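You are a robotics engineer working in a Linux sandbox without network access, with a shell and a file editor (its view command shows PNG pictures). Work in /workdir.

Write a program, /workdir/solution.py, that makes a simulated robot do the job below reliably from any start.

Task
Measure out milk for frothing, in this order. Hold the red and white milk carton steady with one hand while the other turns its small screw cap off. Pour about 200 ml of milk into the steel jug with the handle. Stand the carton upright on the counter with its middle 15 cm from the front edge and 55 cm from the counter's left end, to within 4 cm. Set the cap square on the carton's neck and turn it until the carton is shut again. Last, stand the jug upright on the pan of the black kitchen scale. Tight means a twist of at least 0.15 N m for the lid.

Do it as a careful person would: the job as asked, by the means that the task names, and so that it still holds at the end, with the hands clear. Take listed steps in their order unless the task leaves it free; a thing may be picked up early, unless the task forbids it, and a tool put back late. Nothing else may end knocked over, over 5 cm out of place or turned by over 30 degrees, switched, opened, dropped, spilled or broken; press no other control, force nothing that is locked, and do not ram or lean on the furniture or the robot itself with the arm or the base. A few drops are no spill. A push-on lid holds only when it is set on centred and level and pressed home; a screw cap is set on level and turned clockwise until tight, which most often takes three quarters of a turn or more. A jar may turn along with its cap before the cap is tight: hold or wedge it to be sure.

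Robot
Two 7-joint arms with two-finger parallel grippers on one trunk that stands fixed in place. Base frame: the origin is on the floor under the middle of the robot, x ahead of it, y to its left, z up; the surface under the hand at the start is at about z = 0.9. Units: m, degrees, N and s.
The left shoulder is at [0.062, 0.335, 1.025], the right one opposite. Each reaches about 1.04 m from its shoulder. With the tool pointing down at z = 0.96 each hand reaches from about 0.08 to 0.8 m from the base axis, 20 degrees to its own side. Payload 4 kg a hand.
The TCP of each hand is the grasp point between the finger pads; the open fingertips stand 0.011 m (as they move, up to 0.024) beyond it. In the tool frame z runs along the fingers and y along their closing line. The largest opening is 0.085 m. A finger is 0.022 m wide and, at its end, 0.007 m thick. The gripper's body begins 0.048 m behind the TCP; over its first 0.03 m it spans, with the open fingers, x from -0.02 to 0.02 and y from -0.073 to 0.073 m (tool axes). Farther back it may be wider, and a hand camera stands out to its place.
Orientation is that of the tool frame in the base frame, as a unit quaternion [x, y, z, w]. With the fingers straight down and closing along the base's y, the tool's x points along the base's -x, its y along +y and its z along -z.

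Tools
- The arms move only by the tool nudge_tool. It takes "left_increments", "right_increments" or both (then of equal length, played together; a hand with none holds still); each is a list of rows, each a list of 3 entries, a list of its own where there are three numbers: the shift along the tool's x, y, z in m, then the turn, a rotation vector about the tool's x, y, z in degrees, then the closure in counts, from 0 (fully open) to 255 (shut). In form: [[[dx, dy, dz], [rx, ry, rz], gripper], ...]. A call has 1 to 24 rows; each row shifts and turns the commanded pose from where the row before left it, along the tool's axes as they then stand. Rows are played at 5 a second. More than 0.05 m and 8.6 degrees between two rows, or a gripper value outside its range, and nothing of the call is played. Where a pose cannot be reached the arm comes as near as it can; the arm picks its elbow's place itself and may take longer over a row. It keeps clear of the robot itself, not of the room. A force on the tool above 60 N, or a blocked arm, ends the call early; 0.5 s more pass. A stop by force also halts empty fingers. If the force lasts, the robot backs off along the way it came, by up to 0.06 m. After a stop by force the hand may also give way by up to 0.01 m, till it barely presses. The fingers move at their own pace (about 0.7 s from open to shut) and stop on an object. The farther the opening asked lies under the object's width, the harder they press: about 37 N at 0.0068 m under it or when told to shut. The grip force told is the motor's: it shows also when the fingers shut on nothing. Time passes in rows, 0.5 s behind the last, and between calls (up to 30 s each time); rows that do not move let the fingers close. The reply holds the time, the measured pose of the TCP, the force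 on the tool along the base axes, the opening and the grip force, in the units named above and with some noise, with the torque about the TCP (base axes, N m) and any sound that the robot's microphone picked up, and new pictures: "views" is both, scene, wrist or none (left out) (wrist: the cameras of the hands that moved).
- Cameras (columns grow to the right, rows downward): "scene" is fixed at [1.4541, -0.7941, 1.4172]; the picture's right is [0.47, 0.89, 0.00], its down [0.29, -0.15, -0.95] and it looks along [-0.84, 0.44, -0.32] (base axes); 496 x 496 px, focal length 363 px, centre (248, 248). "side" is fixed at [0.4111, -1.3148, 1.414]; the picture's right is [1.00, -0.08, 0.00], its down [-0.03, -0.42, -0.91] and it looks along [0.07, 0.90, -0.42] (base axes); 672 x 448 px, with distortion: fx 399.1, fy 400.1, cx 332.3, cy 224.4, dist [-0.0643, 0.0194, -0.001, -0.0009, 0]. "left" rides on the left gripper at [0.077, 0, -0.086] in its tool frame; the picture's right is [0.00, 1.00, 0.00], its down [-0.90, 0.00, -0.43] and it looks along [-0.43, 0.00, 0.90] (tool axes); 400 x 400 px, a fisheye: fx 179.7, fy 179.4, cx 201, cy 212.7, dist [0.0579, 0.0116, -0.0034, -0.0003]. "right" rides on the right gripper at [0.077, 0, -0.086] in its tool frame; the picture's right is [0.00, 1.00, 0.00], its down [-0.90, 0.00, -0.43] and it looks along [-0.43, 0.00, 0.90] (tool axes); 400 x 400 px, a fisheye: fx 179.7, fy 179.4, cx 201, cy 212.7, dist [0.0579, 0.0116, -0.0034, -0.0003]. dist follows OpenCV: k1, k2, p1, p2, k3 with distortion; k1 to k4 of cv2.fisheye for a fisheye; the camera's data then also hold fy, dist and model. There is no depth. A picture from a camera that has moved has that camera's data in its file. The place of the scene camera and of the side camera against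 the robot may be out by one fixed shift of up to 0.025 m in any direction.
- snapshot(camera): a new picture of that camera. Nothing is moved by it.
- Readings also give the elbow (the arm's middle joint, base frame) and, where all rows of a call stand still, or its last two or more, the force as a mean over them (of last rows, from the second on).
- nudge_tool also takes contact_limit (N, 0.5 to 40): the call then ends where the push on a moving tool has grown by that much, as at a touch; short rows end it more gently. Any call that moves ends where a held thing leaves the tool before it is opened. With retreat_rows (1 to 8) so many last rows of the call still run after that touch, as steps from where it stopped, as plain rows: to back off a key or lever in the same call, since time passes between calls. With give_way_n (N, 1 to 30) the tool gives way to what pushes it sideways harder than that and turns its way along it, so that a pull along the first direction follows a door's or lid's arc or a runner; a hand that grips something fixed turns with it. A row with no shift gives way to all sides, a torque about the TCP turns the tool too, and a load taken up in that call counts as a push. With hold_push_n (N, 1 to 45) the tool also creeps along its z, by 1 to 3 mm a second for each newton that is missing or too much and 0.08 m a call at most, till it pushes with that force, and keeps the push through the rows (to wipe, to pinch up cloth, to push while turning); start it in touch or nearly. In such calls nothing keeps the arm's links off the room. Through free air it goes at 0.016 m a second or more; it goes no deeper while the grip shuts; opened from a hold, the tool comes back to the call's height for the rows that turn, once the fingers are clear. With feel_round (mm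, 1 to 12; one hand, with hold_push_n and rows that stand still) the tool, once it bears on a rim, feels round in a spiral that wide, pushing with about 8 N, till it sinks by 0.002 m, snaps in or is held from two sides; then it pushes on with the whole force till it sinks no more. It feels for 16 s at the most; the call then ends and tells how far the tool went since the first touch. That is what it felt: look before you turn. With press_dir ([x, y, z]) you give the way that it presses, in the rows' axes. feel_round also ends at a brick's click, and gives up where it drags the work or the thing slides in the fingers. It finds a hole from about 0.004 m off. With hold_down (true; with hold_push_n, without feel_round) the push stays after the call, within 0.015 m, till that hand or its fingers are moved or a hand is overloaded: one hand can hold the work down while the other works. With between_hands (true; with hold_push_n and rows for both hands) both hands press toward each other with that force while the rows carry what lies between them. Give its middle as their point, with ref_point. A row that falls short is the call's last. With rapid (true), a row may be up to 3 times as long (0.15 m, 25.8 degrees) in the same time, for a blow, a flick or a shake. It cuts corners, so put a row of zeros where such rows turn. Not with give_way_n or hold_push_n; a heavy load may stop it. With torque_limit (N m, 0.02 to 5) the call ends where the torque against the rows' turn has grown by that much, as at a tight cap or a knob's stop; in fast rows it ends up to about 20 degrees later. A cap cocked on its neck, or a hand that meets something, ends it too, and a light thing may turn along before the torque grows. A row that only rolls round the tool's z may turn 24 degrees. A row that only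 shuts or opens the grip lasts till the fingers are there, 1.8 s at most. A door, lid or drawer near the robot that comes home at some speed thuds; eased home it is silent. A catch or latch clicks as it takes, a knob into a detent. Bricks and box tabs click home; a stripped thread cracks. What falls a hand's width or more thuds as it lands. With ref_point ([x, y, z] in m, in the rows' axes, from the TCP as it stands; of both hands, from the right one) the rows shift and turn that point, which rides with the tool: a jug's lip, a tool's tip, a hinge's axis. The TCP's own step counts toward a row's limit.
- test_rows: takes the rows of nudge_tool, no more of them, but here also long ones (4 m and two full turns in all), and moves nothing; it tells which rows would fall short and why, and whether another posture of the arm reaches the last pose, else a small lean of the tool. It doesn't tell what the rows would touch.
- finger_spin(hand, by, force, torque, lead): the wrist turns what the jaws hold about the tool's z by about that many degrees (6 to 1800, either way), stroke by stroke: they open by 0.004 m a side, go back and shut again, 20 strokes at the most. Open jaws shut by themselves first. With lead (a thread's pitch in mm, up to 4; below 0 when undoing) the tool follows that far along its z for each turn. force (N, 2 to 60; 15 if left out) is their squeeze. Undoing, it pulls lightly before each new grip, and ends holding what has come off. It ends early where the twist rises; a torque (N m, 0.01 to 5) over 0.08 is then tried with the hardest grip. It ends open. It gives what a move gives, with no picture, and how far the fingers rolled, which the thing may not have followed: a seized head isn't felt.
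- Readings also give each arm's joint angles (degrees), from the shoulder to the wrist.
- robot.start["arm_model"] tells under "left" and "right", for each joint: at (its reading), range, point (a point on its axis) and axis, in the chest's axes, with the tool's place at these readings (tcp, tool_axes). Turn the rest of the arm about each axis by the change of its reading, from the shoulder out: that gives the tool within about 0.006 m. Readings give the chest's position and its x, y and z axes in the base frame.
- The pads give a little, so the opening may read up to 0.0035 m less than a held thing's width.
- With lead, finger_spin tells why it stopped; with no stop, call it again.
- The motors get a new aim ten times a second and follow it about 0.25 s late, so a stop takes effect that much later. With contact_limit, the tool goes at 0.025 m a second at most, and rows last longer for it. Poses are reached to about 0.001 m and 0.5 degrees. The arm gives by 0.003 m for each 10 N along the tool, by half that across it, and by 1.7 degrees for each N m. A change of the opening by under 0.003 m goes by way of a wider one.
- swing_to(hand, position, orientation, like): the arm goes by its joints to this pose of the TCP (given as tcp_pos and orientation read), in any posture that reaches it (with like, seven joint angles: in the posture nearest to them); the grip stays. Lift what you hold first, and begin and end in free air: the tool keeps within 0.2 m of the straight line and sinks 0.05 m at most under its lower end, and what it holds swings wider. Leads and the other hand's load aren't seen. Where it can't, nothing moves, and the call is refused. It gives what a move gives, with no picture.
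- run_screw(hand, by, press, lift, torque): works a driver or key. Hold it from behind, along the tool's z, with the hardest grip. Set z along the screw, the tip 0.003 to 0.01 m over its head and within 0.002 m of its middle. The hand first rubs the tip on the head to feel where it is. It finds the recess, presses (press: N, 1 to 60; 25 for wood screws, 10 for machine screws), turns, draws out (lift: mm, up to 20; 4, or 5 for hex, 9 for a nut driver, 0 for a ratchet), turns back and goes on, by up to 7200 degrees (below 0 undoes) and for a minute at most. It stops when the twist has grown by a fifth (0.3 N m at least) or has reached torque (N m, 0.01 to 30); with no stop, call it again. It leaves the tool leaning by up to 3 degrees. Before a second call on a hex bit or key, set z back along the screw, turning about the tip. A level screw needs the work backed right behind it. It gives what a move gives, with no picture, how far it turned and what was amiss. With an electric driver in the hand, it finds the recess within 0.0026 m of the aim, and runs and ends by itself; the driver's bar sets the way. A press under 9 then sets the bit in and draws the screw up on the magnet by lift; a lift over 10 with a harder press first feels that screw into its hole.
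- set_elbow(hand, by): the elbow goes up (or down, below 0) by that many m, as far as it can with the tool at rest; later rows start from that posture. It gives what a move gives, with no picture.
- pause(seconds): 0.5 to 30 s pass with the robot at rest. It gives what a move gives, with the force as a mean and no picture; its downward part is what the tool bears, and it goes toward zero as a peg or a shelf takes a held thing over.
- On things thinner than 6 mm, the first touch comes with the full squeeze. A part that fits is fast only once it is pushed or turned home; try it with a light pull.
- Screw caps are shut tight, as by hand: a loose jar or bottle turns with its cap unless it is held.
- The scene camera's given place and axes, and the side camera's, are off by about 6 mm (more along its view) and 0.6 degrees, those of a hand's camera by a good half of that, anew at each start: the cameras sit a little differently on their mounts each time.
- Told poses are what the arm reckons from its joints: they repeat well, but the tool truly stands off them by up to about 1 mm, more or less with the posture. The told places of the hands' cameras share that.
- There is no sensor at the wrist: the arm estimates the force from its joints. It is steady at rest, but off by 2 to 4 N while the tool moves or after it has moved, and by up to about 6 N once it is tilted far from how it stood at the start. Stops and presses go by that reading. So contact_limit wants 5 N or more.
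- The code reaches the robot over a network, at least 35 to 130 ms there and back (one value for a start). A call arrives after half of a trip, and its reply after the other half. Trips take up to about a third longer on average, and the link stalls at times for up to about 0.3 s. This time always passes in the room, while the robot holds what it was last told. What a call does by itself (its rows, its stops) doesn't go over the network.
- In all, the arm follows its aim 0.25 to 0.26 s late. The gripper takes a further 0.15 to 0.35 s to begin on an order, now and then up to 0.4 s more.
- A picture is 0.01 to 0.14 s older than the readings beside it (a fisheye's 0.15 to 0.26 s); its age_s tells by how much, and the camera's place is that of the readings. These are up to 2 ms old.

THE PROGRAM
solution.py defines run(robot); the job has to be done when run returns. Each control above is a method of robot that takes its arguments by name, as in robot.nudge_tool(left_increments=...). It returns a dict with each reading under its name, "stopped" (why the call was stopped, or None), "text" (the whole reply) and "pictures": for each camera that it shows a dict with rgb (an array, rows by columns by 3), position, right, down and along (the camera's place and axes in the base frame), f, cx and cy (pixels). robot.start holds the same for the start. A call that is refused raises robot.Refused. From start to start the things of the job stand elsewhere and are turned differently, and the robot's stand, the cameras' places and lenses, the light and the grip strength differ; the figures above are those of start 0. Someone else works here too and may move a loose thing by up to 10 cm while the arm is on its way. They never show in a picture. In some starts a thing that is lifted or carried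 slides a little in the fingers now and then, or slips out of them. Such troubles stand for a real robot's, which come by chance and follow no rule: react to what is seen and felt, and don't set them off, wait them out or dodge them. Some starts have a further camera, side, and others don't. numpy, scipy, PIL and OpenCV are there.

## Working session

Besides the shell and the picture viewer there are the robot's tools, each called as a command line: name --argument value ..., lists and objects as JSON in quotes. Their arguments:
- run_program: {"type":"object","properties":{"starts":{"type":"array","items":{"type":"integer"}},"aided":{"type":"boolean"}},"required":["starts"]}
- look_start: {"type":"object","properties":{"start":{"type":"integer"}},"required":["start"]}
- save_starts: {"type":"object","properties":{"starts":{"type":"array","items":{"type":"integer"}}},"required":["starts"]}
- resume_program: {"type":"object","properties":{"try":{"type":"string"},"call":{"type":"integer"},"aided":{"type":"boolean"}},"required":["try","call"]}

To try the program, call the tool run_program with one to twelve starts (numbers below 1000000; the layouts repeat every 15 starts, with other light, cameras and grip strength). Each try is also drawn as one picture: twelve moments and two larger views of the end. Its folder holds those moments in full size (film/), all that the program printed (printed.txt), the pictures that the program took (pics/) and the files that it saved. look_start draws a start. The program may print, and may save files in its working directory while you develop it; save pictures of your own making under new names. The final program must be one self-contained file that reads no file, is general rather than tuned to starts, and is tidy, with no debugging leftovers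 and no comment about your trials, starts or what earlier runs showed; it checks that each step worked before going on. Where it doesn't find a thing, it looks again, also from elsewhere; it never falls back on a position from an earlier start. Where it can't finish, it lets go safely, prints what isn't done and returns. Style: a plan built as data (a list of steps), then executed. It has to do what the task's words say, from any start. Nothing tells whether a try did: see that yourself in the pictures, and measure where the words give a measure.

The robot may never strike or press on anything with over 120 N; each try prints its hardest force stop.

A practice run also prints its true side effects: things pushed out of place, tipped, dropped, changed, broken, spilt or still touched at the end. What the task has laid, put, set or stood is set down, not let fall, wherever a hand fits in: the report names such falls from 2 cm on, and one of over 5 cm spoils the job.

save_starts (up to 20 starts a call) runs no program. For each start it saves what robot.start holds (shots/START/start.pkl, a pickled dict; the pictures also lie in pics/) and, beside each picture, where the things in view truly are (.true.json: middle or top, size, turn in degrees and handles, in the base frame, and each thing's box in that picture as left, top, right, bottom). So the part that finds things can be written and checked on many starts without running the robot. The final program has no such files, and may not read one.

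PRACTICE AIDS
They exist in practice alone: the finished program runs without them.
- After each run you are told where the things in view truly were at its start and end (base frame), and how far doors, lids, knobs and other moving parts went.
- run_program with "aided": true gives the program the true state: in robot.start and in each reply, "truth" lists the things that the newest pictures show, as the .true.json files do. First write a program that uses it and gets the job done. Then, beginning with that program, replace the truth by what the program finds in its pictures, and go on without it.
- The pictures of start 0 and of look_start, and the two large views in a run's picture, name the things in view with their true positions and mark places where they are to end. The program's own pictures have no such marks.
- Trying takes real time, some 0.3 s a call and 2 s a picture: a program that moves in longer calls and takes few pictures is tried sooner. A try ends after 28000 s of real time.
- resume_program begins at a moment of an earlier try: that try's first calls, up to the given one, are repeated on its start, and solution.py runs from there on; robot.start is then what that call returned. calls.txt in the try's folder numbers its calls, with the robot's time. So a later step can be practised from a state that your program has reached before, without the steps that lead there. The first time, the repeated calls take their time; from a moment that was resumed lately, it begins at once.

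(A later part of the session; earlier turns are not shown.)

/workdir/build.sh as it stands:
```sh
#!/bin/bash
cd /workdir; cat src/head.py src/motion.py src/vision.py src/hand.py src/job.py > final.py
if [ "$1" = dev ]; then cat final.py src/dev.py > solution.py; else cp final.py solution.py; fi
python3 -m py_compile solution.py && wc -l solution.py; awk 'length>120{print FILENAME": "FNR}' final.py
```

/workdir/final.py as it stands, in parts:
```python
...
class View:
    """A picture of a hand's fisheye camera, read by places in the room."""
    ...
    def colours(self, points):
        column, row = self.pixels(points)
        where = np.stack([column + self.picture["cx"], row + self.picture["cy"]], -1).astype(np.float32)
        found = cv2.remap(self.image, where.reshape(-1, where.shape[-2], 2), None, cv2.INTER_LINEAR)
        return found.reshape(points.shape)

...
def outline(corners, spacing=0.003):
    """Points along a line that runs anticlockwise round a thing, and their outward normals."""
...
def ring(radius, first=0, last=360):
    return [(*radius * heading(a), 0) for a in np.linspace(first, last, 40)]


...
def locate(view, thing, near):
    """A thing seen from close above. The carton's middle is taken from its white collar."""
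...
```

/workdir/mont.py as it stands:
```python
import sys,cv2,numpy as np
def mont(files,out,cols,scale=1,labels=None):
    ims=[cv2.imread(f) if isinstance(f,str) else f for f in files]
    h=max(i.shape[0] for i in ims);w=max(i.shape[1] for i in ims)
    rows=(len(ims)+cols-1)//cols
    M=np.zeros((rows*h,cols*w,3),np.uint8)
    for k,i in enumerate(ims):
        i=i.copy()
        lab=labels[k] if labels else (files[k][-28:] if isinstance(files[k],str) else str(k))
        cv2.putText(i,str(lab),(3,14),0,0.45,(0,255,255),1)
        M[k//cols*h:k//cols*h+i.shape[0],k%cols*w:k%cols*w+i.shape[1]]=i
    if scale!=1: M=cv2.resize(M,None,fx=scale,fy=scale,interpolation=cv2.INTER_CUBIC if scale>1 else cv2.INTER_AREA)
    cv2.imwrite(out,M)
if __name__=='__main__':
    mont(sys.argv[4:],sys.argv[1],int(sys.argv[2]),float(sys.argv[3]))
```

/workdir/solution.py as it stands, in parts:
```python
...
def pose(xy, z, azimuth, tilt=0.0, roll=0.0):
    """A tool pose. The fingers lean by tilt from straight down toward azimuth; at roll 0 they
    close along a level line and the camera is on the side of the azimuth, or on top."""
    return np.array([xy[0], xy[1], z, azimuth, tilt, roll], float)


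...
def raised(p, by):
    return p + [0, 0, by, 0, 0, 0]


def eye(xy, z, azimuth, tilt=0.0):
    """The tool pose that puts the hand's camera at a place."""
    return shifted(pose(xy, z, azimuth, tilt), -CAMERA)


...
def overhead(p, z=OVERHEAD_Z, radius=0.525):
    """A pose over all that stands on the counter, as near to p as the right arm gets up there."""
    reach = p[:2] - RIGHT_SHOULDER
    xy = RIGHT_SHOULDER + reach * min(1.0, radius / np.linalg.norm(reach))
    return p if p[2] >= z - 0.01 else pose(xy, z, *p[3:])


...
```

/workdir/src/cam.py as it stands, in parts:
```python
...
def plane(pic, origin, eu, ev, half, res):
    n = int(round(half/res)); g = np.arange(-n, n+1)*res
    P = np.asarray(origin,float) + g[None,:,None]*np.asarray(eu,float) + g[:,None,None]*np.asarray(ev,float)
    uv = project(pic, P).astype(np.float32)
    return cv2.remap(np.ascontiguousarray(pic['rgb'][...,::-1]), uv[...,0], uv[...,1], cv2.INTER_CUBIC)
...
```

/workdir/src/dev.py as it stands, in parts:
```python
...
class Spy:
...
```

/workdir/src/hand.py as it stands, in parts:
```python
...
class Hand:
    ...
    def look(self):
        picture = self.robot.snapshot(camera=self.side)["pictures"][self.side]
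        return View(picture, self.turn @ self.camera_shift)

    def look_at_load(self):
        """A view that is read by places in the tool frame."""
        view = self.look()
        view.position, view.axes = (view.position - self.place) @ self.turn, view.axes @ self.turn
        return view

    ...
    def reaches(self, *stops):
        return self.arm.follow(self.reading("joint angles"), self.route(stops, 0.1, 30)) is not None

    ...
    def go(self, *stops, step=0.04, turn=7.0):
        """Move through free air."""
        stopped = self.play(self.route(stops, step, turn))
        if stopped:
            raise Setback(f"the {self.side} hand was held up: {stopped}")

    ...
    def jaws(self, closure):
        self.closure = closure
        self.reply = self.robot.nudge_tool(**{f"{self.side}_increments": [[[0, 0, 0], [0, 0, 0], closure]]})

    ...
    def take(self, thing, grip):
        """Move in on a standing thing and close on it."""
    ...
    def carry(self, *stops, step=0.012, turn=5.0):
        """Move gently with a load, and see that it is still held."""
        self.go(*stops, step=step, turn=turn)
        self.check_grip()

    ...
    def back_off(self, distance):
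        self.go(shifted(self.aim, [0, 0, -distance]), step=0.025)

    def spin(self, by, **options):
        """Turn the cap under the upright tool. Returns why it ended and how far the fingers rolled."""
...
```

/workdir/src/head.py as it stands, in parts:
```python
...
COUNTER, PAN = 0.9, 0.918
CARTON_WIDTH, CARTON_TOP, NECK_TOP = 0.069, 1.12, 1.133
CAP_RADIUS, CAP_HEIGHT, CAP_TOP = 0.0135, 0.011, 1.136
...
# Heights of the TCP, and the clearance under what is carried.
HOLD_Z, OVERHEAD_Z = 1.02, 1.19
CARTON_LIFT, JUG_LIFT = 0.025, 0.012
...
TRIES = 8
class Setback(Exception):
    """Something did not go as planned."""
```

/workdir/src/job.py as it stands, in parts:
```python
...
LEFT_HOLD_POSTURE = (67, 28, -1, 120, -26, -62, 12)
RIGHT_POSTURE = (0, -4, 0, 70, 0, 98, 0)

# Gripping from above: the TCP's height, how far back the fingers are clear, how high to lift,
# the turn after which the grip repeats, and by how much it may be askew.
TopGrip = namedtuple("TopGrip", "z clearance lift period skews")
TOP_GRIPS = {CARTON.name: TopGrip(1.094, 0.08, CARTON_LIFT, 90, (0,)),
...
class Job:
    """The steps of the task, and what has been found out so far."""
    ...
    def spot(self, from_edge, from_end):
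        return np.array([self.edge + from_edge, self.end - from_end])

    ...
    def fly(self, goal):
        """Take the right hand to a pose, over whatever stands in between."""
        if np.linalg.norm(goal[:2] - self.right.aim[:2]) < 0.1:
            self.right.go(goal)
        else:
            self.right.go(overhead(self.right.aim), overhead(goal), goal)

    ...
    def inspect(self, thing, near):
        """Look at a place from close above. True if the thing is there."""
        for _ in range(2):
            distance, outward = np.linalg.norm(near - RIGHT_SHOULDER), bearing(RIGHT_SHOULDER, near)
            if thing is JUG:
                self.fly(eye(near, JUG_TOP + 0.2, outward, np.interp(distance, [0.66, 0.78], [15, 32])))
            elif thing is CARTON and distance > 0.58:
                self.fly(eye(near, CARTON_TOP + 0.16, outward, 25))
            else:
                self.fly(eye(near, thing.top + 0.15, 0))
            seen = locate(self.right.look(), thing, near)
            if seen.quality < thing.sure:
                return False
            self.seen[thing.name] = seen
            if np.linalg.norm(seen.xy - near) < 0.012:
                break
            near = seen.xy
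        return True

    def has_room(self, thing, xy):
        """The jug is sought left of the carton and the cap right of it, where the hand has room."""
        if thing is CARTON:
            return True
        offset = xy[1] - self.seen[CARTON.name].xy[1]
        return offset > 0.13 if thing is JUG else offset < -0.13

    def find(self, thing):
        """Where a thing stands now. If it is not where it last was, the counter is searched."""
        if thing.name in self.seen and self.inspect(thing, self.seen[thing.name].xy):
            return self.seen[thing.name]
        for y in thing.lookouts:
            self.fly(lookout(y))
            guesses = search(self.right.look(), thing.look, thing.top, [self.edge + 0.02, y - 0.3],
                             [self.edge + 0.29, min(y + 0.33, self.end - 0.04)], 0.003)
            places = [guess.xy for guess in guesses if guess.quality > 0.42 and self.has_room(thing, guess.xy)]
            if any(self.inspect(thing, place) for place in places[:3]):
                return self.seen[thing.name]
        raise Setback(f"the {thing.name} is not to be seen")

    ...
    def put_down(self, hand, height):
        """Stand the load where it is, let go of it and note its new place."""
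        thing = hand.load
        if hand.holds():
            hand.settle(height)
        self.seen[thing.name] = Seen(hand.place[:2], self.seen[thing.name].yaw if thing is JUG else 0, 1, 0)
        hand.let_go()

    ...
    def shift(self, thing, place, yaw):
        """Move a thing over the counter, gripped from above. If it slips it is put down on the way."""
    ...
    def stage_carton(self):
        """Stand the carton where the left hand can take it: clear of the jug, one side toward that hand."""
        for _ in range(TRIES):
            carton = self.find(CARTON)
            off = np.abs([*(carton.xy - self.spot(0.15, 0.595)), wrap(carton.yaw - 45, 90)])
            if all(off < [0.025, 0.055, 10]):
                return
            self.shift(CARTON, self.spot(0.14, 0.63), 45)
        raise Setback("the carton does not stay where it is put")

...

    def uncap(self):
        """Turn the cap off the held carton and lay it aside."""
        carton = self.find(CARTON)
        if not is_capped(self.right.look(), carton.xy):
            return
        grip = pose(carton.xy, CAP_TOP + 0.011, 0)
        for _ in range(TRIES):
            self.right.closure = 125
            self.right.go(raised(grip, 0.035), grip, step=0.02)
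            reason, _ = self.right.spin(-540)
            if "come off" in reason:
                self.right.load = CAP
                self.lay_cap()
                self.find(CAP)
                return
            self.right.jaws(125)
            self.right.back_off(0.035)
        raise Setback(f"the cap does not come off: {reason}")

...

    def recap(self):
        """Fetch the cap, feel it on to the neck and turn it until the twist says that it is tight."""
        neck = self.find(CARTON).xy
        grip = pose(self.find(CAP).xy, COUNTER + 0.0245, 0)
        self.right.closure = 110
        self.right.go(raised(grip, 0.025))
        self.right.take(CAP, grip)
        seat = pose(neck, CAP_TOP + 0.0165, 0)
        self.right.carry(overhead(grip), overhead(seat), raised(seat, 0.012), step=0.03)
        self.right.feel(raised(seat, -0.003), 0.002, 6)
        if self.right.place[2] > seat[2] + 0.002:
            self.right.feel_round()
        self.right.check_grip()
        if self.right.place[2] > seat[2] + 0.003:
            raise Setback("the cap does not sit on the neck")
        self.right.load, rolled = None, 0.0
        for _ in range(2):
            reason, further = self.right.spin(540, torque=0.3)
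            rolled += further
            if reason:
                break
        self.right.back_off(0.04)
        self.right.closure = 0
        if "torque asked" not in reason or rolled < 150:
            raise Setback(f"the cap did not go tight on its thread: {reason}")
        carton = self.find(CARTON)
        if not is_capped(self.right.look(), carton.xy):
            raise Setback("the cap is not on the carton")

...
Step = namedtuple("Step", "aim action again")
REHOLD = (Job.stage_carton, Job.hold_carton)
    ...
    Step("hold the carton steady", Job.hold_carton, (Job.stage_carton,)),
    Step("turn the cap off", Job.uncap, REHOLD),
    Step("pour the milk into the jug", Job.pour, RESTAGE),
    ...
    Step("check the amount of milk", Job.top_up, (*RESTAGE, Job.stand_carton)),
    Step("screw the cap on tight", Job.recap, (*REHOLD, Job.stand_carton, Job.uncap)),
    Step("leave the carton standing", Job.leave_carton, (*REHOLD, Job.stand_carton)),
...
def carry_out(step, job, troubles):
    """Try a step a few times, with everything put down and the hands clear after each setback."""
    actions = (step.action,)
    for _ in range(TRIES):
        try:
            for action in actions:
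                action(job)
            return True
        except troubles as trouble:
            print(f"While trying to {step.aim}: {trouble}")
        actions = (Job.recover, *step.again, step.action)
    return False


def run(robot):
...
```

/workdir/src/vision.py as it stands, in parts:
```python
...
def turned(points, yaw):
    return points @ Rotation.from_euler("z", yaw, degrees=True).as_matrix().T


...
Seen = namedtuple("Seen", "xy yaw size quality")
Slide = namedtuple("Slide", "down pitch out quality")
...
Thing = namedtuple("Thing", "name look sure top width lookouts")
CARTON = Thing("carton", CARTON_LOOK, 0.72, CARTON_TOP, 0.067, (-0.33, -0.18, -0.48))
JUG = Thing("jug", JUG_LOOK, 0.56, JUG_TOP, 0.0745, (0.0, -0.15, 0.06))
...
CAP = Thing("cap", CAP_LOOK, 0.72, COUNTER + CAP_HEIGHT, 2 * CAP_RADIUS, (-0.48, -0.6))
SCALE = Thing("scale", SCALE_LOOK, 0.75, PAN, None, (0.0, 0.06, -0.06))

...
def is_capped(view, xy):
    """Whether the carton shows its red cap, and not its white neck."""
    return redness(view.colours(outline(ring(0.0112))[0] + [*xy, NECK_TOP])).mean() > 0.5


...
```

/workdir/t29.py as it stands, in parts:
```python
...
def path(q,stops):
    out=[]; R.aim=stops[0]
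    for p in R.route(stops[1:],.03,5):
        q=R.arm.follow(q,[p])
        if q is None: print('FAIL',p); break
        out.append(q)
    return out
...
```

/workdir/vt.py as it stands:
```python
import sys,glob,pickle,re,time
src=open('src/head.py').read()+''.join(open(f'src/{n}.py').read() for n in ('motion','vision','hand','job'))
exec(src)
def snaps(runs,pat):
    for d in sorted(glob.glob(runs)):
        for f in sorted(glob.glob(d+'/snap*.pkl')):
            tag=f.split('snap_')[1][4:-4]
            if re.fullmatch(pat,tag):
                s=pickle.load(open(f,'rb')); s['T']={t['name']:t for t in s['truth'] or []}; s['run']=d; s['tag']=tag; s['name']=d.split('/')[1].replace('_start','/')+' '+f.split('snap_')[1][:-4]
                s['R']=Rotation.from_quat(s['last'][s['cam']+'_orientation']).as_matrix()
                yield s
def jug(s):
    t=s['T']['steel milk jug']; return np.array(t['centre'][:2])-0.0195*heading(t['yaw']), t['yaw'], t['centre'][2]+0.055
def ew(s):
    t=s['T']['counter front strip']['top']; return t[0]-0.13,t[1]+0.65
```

View /workdir/v/a.png

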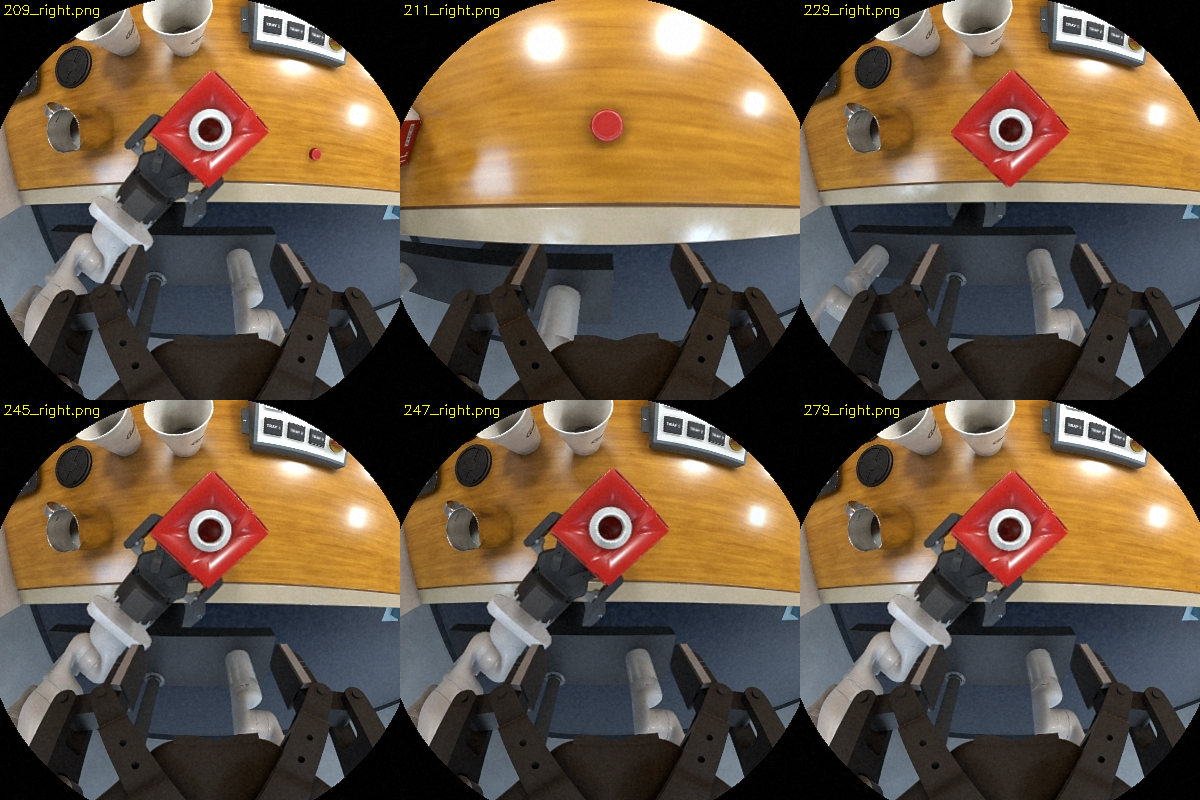

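```bash
cd /workdir; python3 - <<'E'
p='src/head.py'; s=open(p).read()
s=s.replace('''    """Something did not go as planned."""
''','''    """Something did not go as planned."""


class Bump(Setback):
    """A hand ran into something."""
''')
open(p,'w').write(s)

p='src/hand.py'; s=open(p).read()
s=s.replace('''            raise Setback(f"the {self.side} hand was held up: {stopped}")''','''            raise (Bump if "passed its limit" in stopped else Setback)(f"the {self.side} hand was held up: {stopped}")''')
open(p,'w').write(s)

p='src/vision.py'; s=open(p).read()
s=s.replace('''SCALE = Thing(''','''STRAY_CAP = CAP._replace(lookouts=(-0.48, -0.33, -0.15, 0.0, -0.6))
SCALE = Thing(''')
open(p,'w').write(s)

p='src/job.py'; s=open(p).read()
s=s.replace('''        """Look at a place from close above. True if the thing is there."""''','''        """Look at a place from above. True if the thing is there. Only for a cap with room round it
        does the hand go down between the things."""''')
s=s.replace('''            elif thing is CARTON and distance > 0.58:
                self.fly(eye(near, CARTON_TOP + 0.16, outward, 25))
            else:
                self.fly(eye(near, thing.top + 0.15, 0))
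''','''            elif thing is CAP:
                self.fly(eye(near, CAP.top + 0.15, 0))
            elif distance > 0.58:
                self.fly(eye(near, CARTON_TOP + 0.16, outward, 25))
            else:
                self.fly(eye(near, CARTON_TOP + 0.15, 0))
''')
old=s[s.index("    def has_room("):s.index("    def find(self")]
s=s.replace(old,'''    def has_room(self, thing, xy):
        """The jug belongs left of the carton and the cap right of it, where the hand has room."""
        if thing is JUG:
            return xy[1] > self.seen[CARTON.name].xy[1] + 0.13
        if thing is CAP:
            return all(xy < self.spot(0.21, 0.75)) and xy[1] < self.seen[CARTON.name].xy[1] - 0.13
        return True

''')
old=s[s.index("    def uncap("):s.index("    def recap(")]
s=s.replace(old,'''    def cap_is_on(self):
        carton = self.find(CARTON)
        return is_capped(self.right.look(), carton.xy)

    def uncap(self):
        """Turn the cap off the held carton and lay it aside."""
        for _ in range(TRIES):
            if not self.cap_is_on():
                break
            grip = pose(self.seen[CARTON.name].xy, CAP_TOP + 0.011, 0)
            self.right.closure = 125
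            self.right.go(raised(grip, 0.035), grip, step=0.02)
            reason, _ = self.right.spin(-540)
            if "come off" in reason:
                self.right.load = CAP
                self.lay_cap()
                break
            self.right.jaws(125)
            self.right.back_off(0.035)
        else:
            raise Setback(f"the cap does not come off: {reason}")
        self.find(CAP)

    def lay_cap(self):
        """Lay the cap on the counter, to the right of the carton."""
        place = pose(self.spot(0.12, max(0.79, self.end - self.seen[CARTON.name].xy[1] + 0.15)), CAP_Z, 0)
        self.right.carry(overhead(self.right.aim), step=0.01)
        self.right.carry(overhead(place), raised(place, 0.015), step=0.03, turn=7.0)
        self.put_down(self.right, CAP_Z + 0.003)
        self.right.back_off(0.05)

    def plan_pick(self, xy):
        """A grip on the cap that keeps the fingers and the camera off the things round it."""
        others = np.array([self.seen[thing.name].xy for thing in (CARTON, JUG)])
        for azimuth in (0, -45, 45, -90, 90, -135, 135, 180):
            grip, corners = pose(xy, CAP_Z, azimuth), xy + turned(HAND_FOOTPRINT, azimuth)[:, :2]
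            clear = np.linalg.norm(corners[:, None] - others, axis=2).min() > 0.065
            if clear and corners[:, 0].max() < self.edge + 0.28 and self.right.reaches(overhead(grip), grip):
                return grip
        raise Setback("the cap lies where the hand has no room")

    def fetch_cap(self):
        """Bring a stray cap to where it belongs, first standing the carton aside if that is in the way."""
        for _ in range(TRIES):
            if self.cap_is_on():
                return
            cap = self.find(STRAY_CAP).xy
            if self.has_room(CAP, cap):
                return
            if np.linalg.norm(cap - self.seen[CARTON.name].xy) < 0.125:
                asides = self.spot(0.14, 0.46), self.spot(0.14, 0.74)
                self.shift(CARTON, max(asides, key=lambda aside: np.linalg.norm(aside - cap)), 45)
            else:
                grip = self.plan_pick(cap)
                self.right.closure = 110
                self.right.go(overhead(grip))
                self.right.take(CAP, grip)
                self.lay_cap()
        raise Setback("the cap does not stay where it is put")

''')
s=s.replace("grip = pose(self.find(CAP).xy, COUNTER + 0.0245, 0)","grip = pose(self.find(CAP).xy, CAP_Z, 0)")
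s=s.replace('''        carton = self.find(CARTON)
        if not is_capped(self.right.look(), carton.xy):
            raise Setback("the cap is not on the carton")''','''        if not self.cap_is_on():
            raise Setback("the cap is not on the carton")''')
s=s.replace('''    Step("turn the cap off", Job.uncap, REHOLD),''','''    Step("turn the cap off", Job.uncap, (Job.fetch_cap, *REHOLD)),''')
s=s.replace('''Job.recap, (*REHOLD, Job.stand_carton, Job.uncap)),''','''Job.recap, (Job.fetch_cap, *REHOLD, Job.stand_carton, Job.uncap)),''')
s=s.replace('''    actions = (step.action,)
    for _ in range(TRIES):''','''    actions, bumps = (step.action,), 0
    for _ in range(TRIES):''')
s=s.replace('''            print(f"While trying to {step.aim}: {trouble}")
''','''            print(f"While trying to {step.aim}: {trouble}")
            bumps += isinstance(trouble, Bump)
        if bumps > 1:
            break
''')
s=s.replace('''    """Try a step a few times, with everything put down and the hands clear after each setback."""''','''    """Try a step a few times, with everything put down and the hands clear after each setback.
    A second bump ends the tries."""''')
s=s.replace('''RIGHT_POSTURE = (0, -4, 0, 70, 0, 98, 0)
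''','''RIGHT_POSTURE = (0, -4, 0, 70, 0, 98, 0)

# Round the TCP of an upright hand at azimuth 0: the backs of its half-open fingers, and its camera.
HAND_FOOTPRINT = np.array([(0, 0.06, 0), (0, -0.06, 0), (-0.035, 0, 0), (0.09, 0.045, 0), (0.09, -0.045, 0)])
''')
open(p,'w').write(s)
p='src/head.py'; s=open(p).read()
s=s.replace("HOLD_Z, OVERHEAD_Z = 1.02, 1.19","CAP_Z, HOLD_Z, OVERHEAD_Z = 0.9245, 1.02, 1.19")
open(p,'w').write(s)
E
cat > src/x3.py <<'E'

# experiment: let the cap go at points of its path, then recover
def run(robot):
    spy = Spy(robot); job = Job(spy); R, L = job.right, job.left
    job.edge, job.end = 0.35, 0.355
    R.aim = pose(R.place, R.place[2], 0, 0); L.aim = pose(L.place, L.place[2], -45, 90)
    L.closure = 255; L.load = CARTON; job.left_is_out = True
    job.print_at_grip, job.slide = L.look_at_load(), Slide(0, 0, 0, 1)
    job.seen['jug'] = Seen(np.array([0.523, 0.029]), 45, 1, 1)
    job.seen['carton'] = Seen(L.place[:2], 45, 1, 1)
    def lid():
        r = robot.snapshot(camera='scene')
        return [(t['centre'], t['tilt']) for t in r['truth'] if t['name'] == 'lid']
    T = (Setback, robot.Refused)
    carry_out(Step('prep', Job.recover, ()), job, T)
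    carry_out(Step('cal', Job.calibrate, ()), job, T)
    for dx, dy, z, moving in DROPS:
        ok = carry_out(Step('fetch', Job.fetch_cap, ()), job, T) and carry_out(Step('stage', Job.stage_carton, ()), job, T)
        print('FETCHED', ok, lid())
        if not ok: break
        if job.cap_is_on(): print('ON NECK'); break
        neck = job.seen['carton'].xy
        grip = pose(job.find(CAP).xy, CAP_Z, 0); R.closure = 110; R.go(raised(grip, .025))
        try:
            R.take(CAP, grip); P = pose(neck + [dx, dy], z, 0)
            if moving:
                R.carry(overhead(grip), P - [0, .1, 0, 0, 0, 0], step=.03)
                v = moving / 5
                n = int(round(.1 / v)); rows = [[[0, v, 0], [0, 0, 0], 255 if i < n - 2 else 110] for i in range(n + 3)]
                R.reply = spy.nudge_tool(right_increments=rows); R.aim = pose(R.place, R.place[2], 0); R.closure = 110
            else:
                R.carry(overhead(grip), P, step=.03); R.jaws(110)
        except T as e: print('X', e)
        R.load = None; spy.pause(seconds=2)
        job.seen['cap'] = Seen(R.place[:2], 0, 1, 0)
        print('DROPPED', dx, dy, z, moving, 'carton', np.round(neck, 3), lid())
        carry_out(Step('rec', Job.recover, ()), job, T)
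    print('FETCHED', carry_out(Step('fetch', Job.fetch_cap, ()), job, T), lid())
    print(' ' * 3000 + 'end')
E
./build.sh dev; cat src/x3.py >> solution.py; echo "DROPS=[(0,-.1,1.19,0),(0,-.14,1.19,.15),(0,-.03,1.19,0),(0,-.07,1.19,.15),(0,-.015,1.19,0),(0,-.03,1.19,.15)]" >> solution.py
```

```text
1121 solution.py
```

resume_program --try "026_start45" --call 208 --aided true

```text
start 45: the program ran to its end; ended at 1404 s after 896 calls; force stops 0; side effects: milk/cap was dropped, not set down; picture: runs/027_start45/film.png
truly, at the start (base frame, m): milk carton middle [0.505, -0.229, 1.016], turned 162.0 degrees; steel milk jug middle [0.495, 0.219, 0.955], turned -141.0 degrees; counter front strip top [0.48, -0.3, 0.9], turned -90.0 degrees; kitchen scale pan top [0.768, 0.26, 0.918], turned -90.0 degrees; lid middle [0.505, -0.229, 1.131], turned 162.0 degrees
truly, at the end (base frame, m): milk carton middle [0.489, -0.106, 1.016], turned 136.0 degrees; steel milk jug middle [0.536, 0.042, 0.955], turned 45.0 degrees; counter front strip top [0.48, -0.3, 0.9], turned -90.0 degrees; kitchen scale pan top [0.768, 0.26, 0.918], turned -90.0 degrees; lid middle [0.485, -0.133, 1.126], turned 9.0 degrees; ice cube middle [0.706, -0.604, 0.996], turned 28.0 degrees
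truly, parts that move: left tray key slides from 0 (shut) to 2 (open) mm: -0 at the start, -0 to -0 on the way, -0 at the end; middle tray key slides from 0 (shut) to 2 (open) mm: -0 at the start, -0 to -0 on the way, -0 at the end; ice key slides from 0 (shut) to 2 (open) mm: -0 at the start, -0 to -0 on the way, -0 at the end; right tray key slides from 0 (shut) to 2 (open) mm: -0 at the start, -0 to -0 on the way, -0 at the end; cold water key slides from 0 (shut) to 2 (open) mm: -0 at the start, -0 to -0 on the way, -0 at the end; pump switch turns from 0 (shut) to 90 (open) degrees: 90 at the start, 90 to 90 on the way, 90 at the end; hot tap key slides from 0 (shut) to 2 (open) mm: -0 at the start, -0 to -0 on the way, -0 at the end; soda key slides from 0 (shut) to 2 (open) mm: -0 at the start, -0 to -0 on the way, -0 at the end
                                                                                                                                                                                                                                                                                                                                                                                                                                                                                                                                                                                                                                                                                                                                                                                                                                                                                                                                                                                                                                                                                                                                                                                                                                                                                                                                                                                                                                                                                                                                                                                                               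                                                                                                                                                                                                                                                                                                                                                                                                                                                                                                                                                                                                                                                                                                                                                                                                                                                                                                                                                                                 end
```

```bash
cd /workdir; grep -E "^(While|FETCHED|DROPPED|X |ON NECK)" runs/027_start45/printed.txt | cut -c1-220; grep -E "snap [0-9]+ fetch_cap" runs/027_start45/printed.txt | grep -o "L\[.*" | uniq | head -30
```

```text
FETCHED True [([0.468, -0.436, 0.905], 0)]
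DROPPED 0 -0.1 1.19 0 carton [ 0.49  -0.274] [([0.474, -0.429, 0.905], 180)]
FETCHED True [([0.474, -0.429, 0.905], 180)]
DROPPED 0 -0.14 1.19 0.15 carton [ 0.49  -0.275] [([0.504, -0.453, 0.905], 180)]
FETCHED True [([0.504, -0.453, 0.905], 180)]
DROPPED 0 -0.03 1.19 0 carton [ 0.489 -0.275] [([0.489, -0.306, 1.125], 174)]
While trying to fetch: the cap is not to be seen
While trying to fetch: the cap is not to be seen
While trying to fetch: the cap is not to be seen
While trying to fetch: the cap is not to be seen
While trying to fetch: the cap is not to be seen
While trying to fetch: the cap is not to be seen
While trying to fetch: the cap is not to be seen
While trying to fetch: the cap is not to be seen
FETCHED False [([0.489, -0.306, 1.125], 174)]
While trying to fetch: the cap is not to be seen
While trying to fetch: the cap is not to be seen
While trying to fetch: the cap is not to be seen
While trying to fetch: the cap is not to be seen
While trying to fetch: the cap is not to be seen
While trying to fetch: the cap is not to be seen
While trying to fetch: the cap is not to be seen
While trying to fetch: the cap is not to be seen
FETCHED False [([0.485, -0.133, 1.126], 174)]
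L[0.491,-0.289,0.905]-40/0
L[0.468,-0.436,0.905]-40/0
L[0.474,-0.429,0.905]11/180
L[0.504,-0.453,0.905]13/180
L[0.489,-0.306,1.125]9/174
L[0.485,-0.133,1.126]9/174
```

View /workdir/runs/027_start45/film.png

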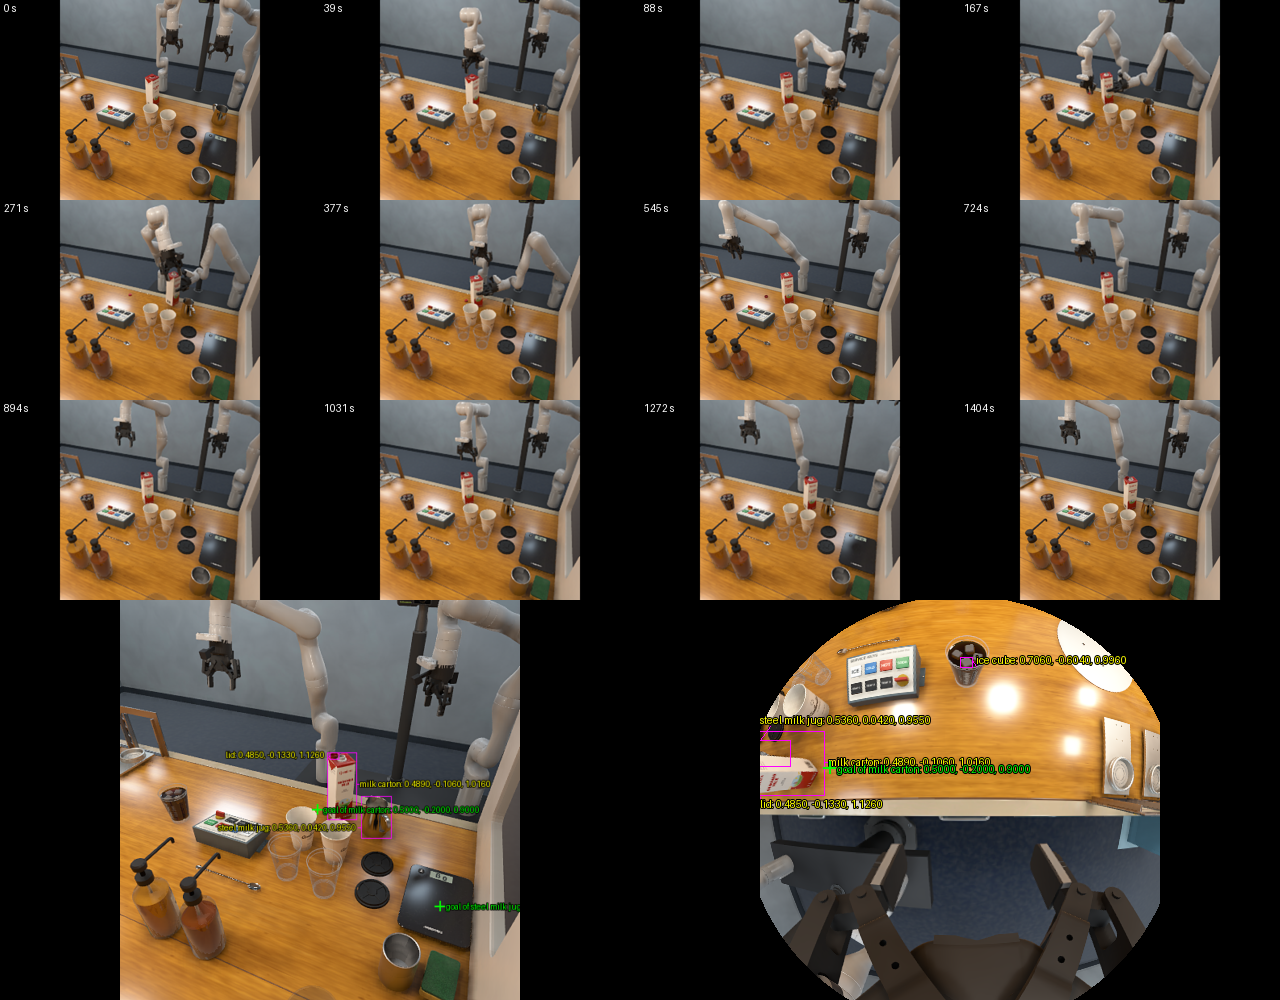

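```bash
cd /workdir; cat > t35.py <<'E'
from vt import *
sys.path.insert(0,'src')
from cam import plane
from mont import mont
ims=[];labs=[]
for pat,tag in (('runs/027*','.*'),('runs/02[01]*',r'recap\.inspect')):
  for s in snaps(pat,tag):
    if s['cam']!='right' or 'lid' not in s['T']: continue
    t=s['T']['lid']; v=View(s['pic'],s['R']@s['cal'])
    if t['centre'][2]>0.92 or np.linalg.norm(v.position[:2]-t['centre'][:2])>.04 or (v.position[2]>1.1 and '027' not in pat): continue
    r=locate(v,CAP,np.array(t['centre'][:2]))
    prof=[v.colours(outline(ring(a*r.size),0.0006)[0]+[*r.xy,CAP.top])[...,0].mean() for a in (.002,.005,.008,.0095,.011,.012)]
    print(s['name'][:10],t['tilt'],round(v.position[2],2),round(r.quality,2),round(r.size,2),np.round(prof).astype(int))
    ims.append(plane(s['pic'],np.r_[r.xy,CAP.top]-s['R']@s['cal'],[0,-1,0],[-1,0,0],0.025,0.00033)); labs.append(f"{t['tilt']} {v.position[2]:.2f}")
mont(ims[:16],'v/a.png',8,1,labs[:16])
E
python3 t35.py
```

```text
027/45 010 0 1.27 1.0 0.89 [188 185 181 182 184 182]
027/45 014 0 1.26 1.0 0.89 [204 204 200 200 201 200]
027/45 017 0 1.27 1.0 0.89 [178 179 175 174 175 174]
027/45 023 0 1.06 1.0 0.95 [189 190 189 190 192 200]
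027/45 027 180 1.27 1.0 0.93 [139 138 134 133 130 135]
027/45 031 180 1.06 1.0 1.01 [136 121 102  84  95 140]
027/45 036 180 1.27 1.0 0.94 [137 132 133 131 134 142]
027/45 040 180 1.06 1.0 1.01 [137 123 103  81  95 139]
020/1 044_ 0 1.07 1.0 0.97 [206 205 204 204 207 203]
020/10 039 0 1.05 1.0 0.97 [196 195 193 193 198 196]
020/11 055 0 1.06 1.0 0.96 [209 208 206 207 212 215]
020/3 037_ 0 1.06 0.98 0.95 [222 222 221 222 219 218]
020/7 050_ 0 1.06 0.98 0.97 [192 192 190 190 192 194]
020/9 072_ 0 1.06 1.0 0.96 [192 191 189 190 193 199]
021/17 044 0 1.07 1.0 0.96 [158 158 157 157 161 163]
021/19 043 0 1.06 1.0 0.97 [197 196 195 194 198 193]
021/21 043 0 1.06 1.0 0.97 [214 213 211 210 216 213]
021/23 065 0 1.06 1.0 0.97 [184 184 183 183 189 185]
021/24 043 0 1.06 1.0 0.97 [165 164 164 164 169 169]
021/29 043 0 1.07 1.0 0.96 [181 181 180 179 183 190]
```

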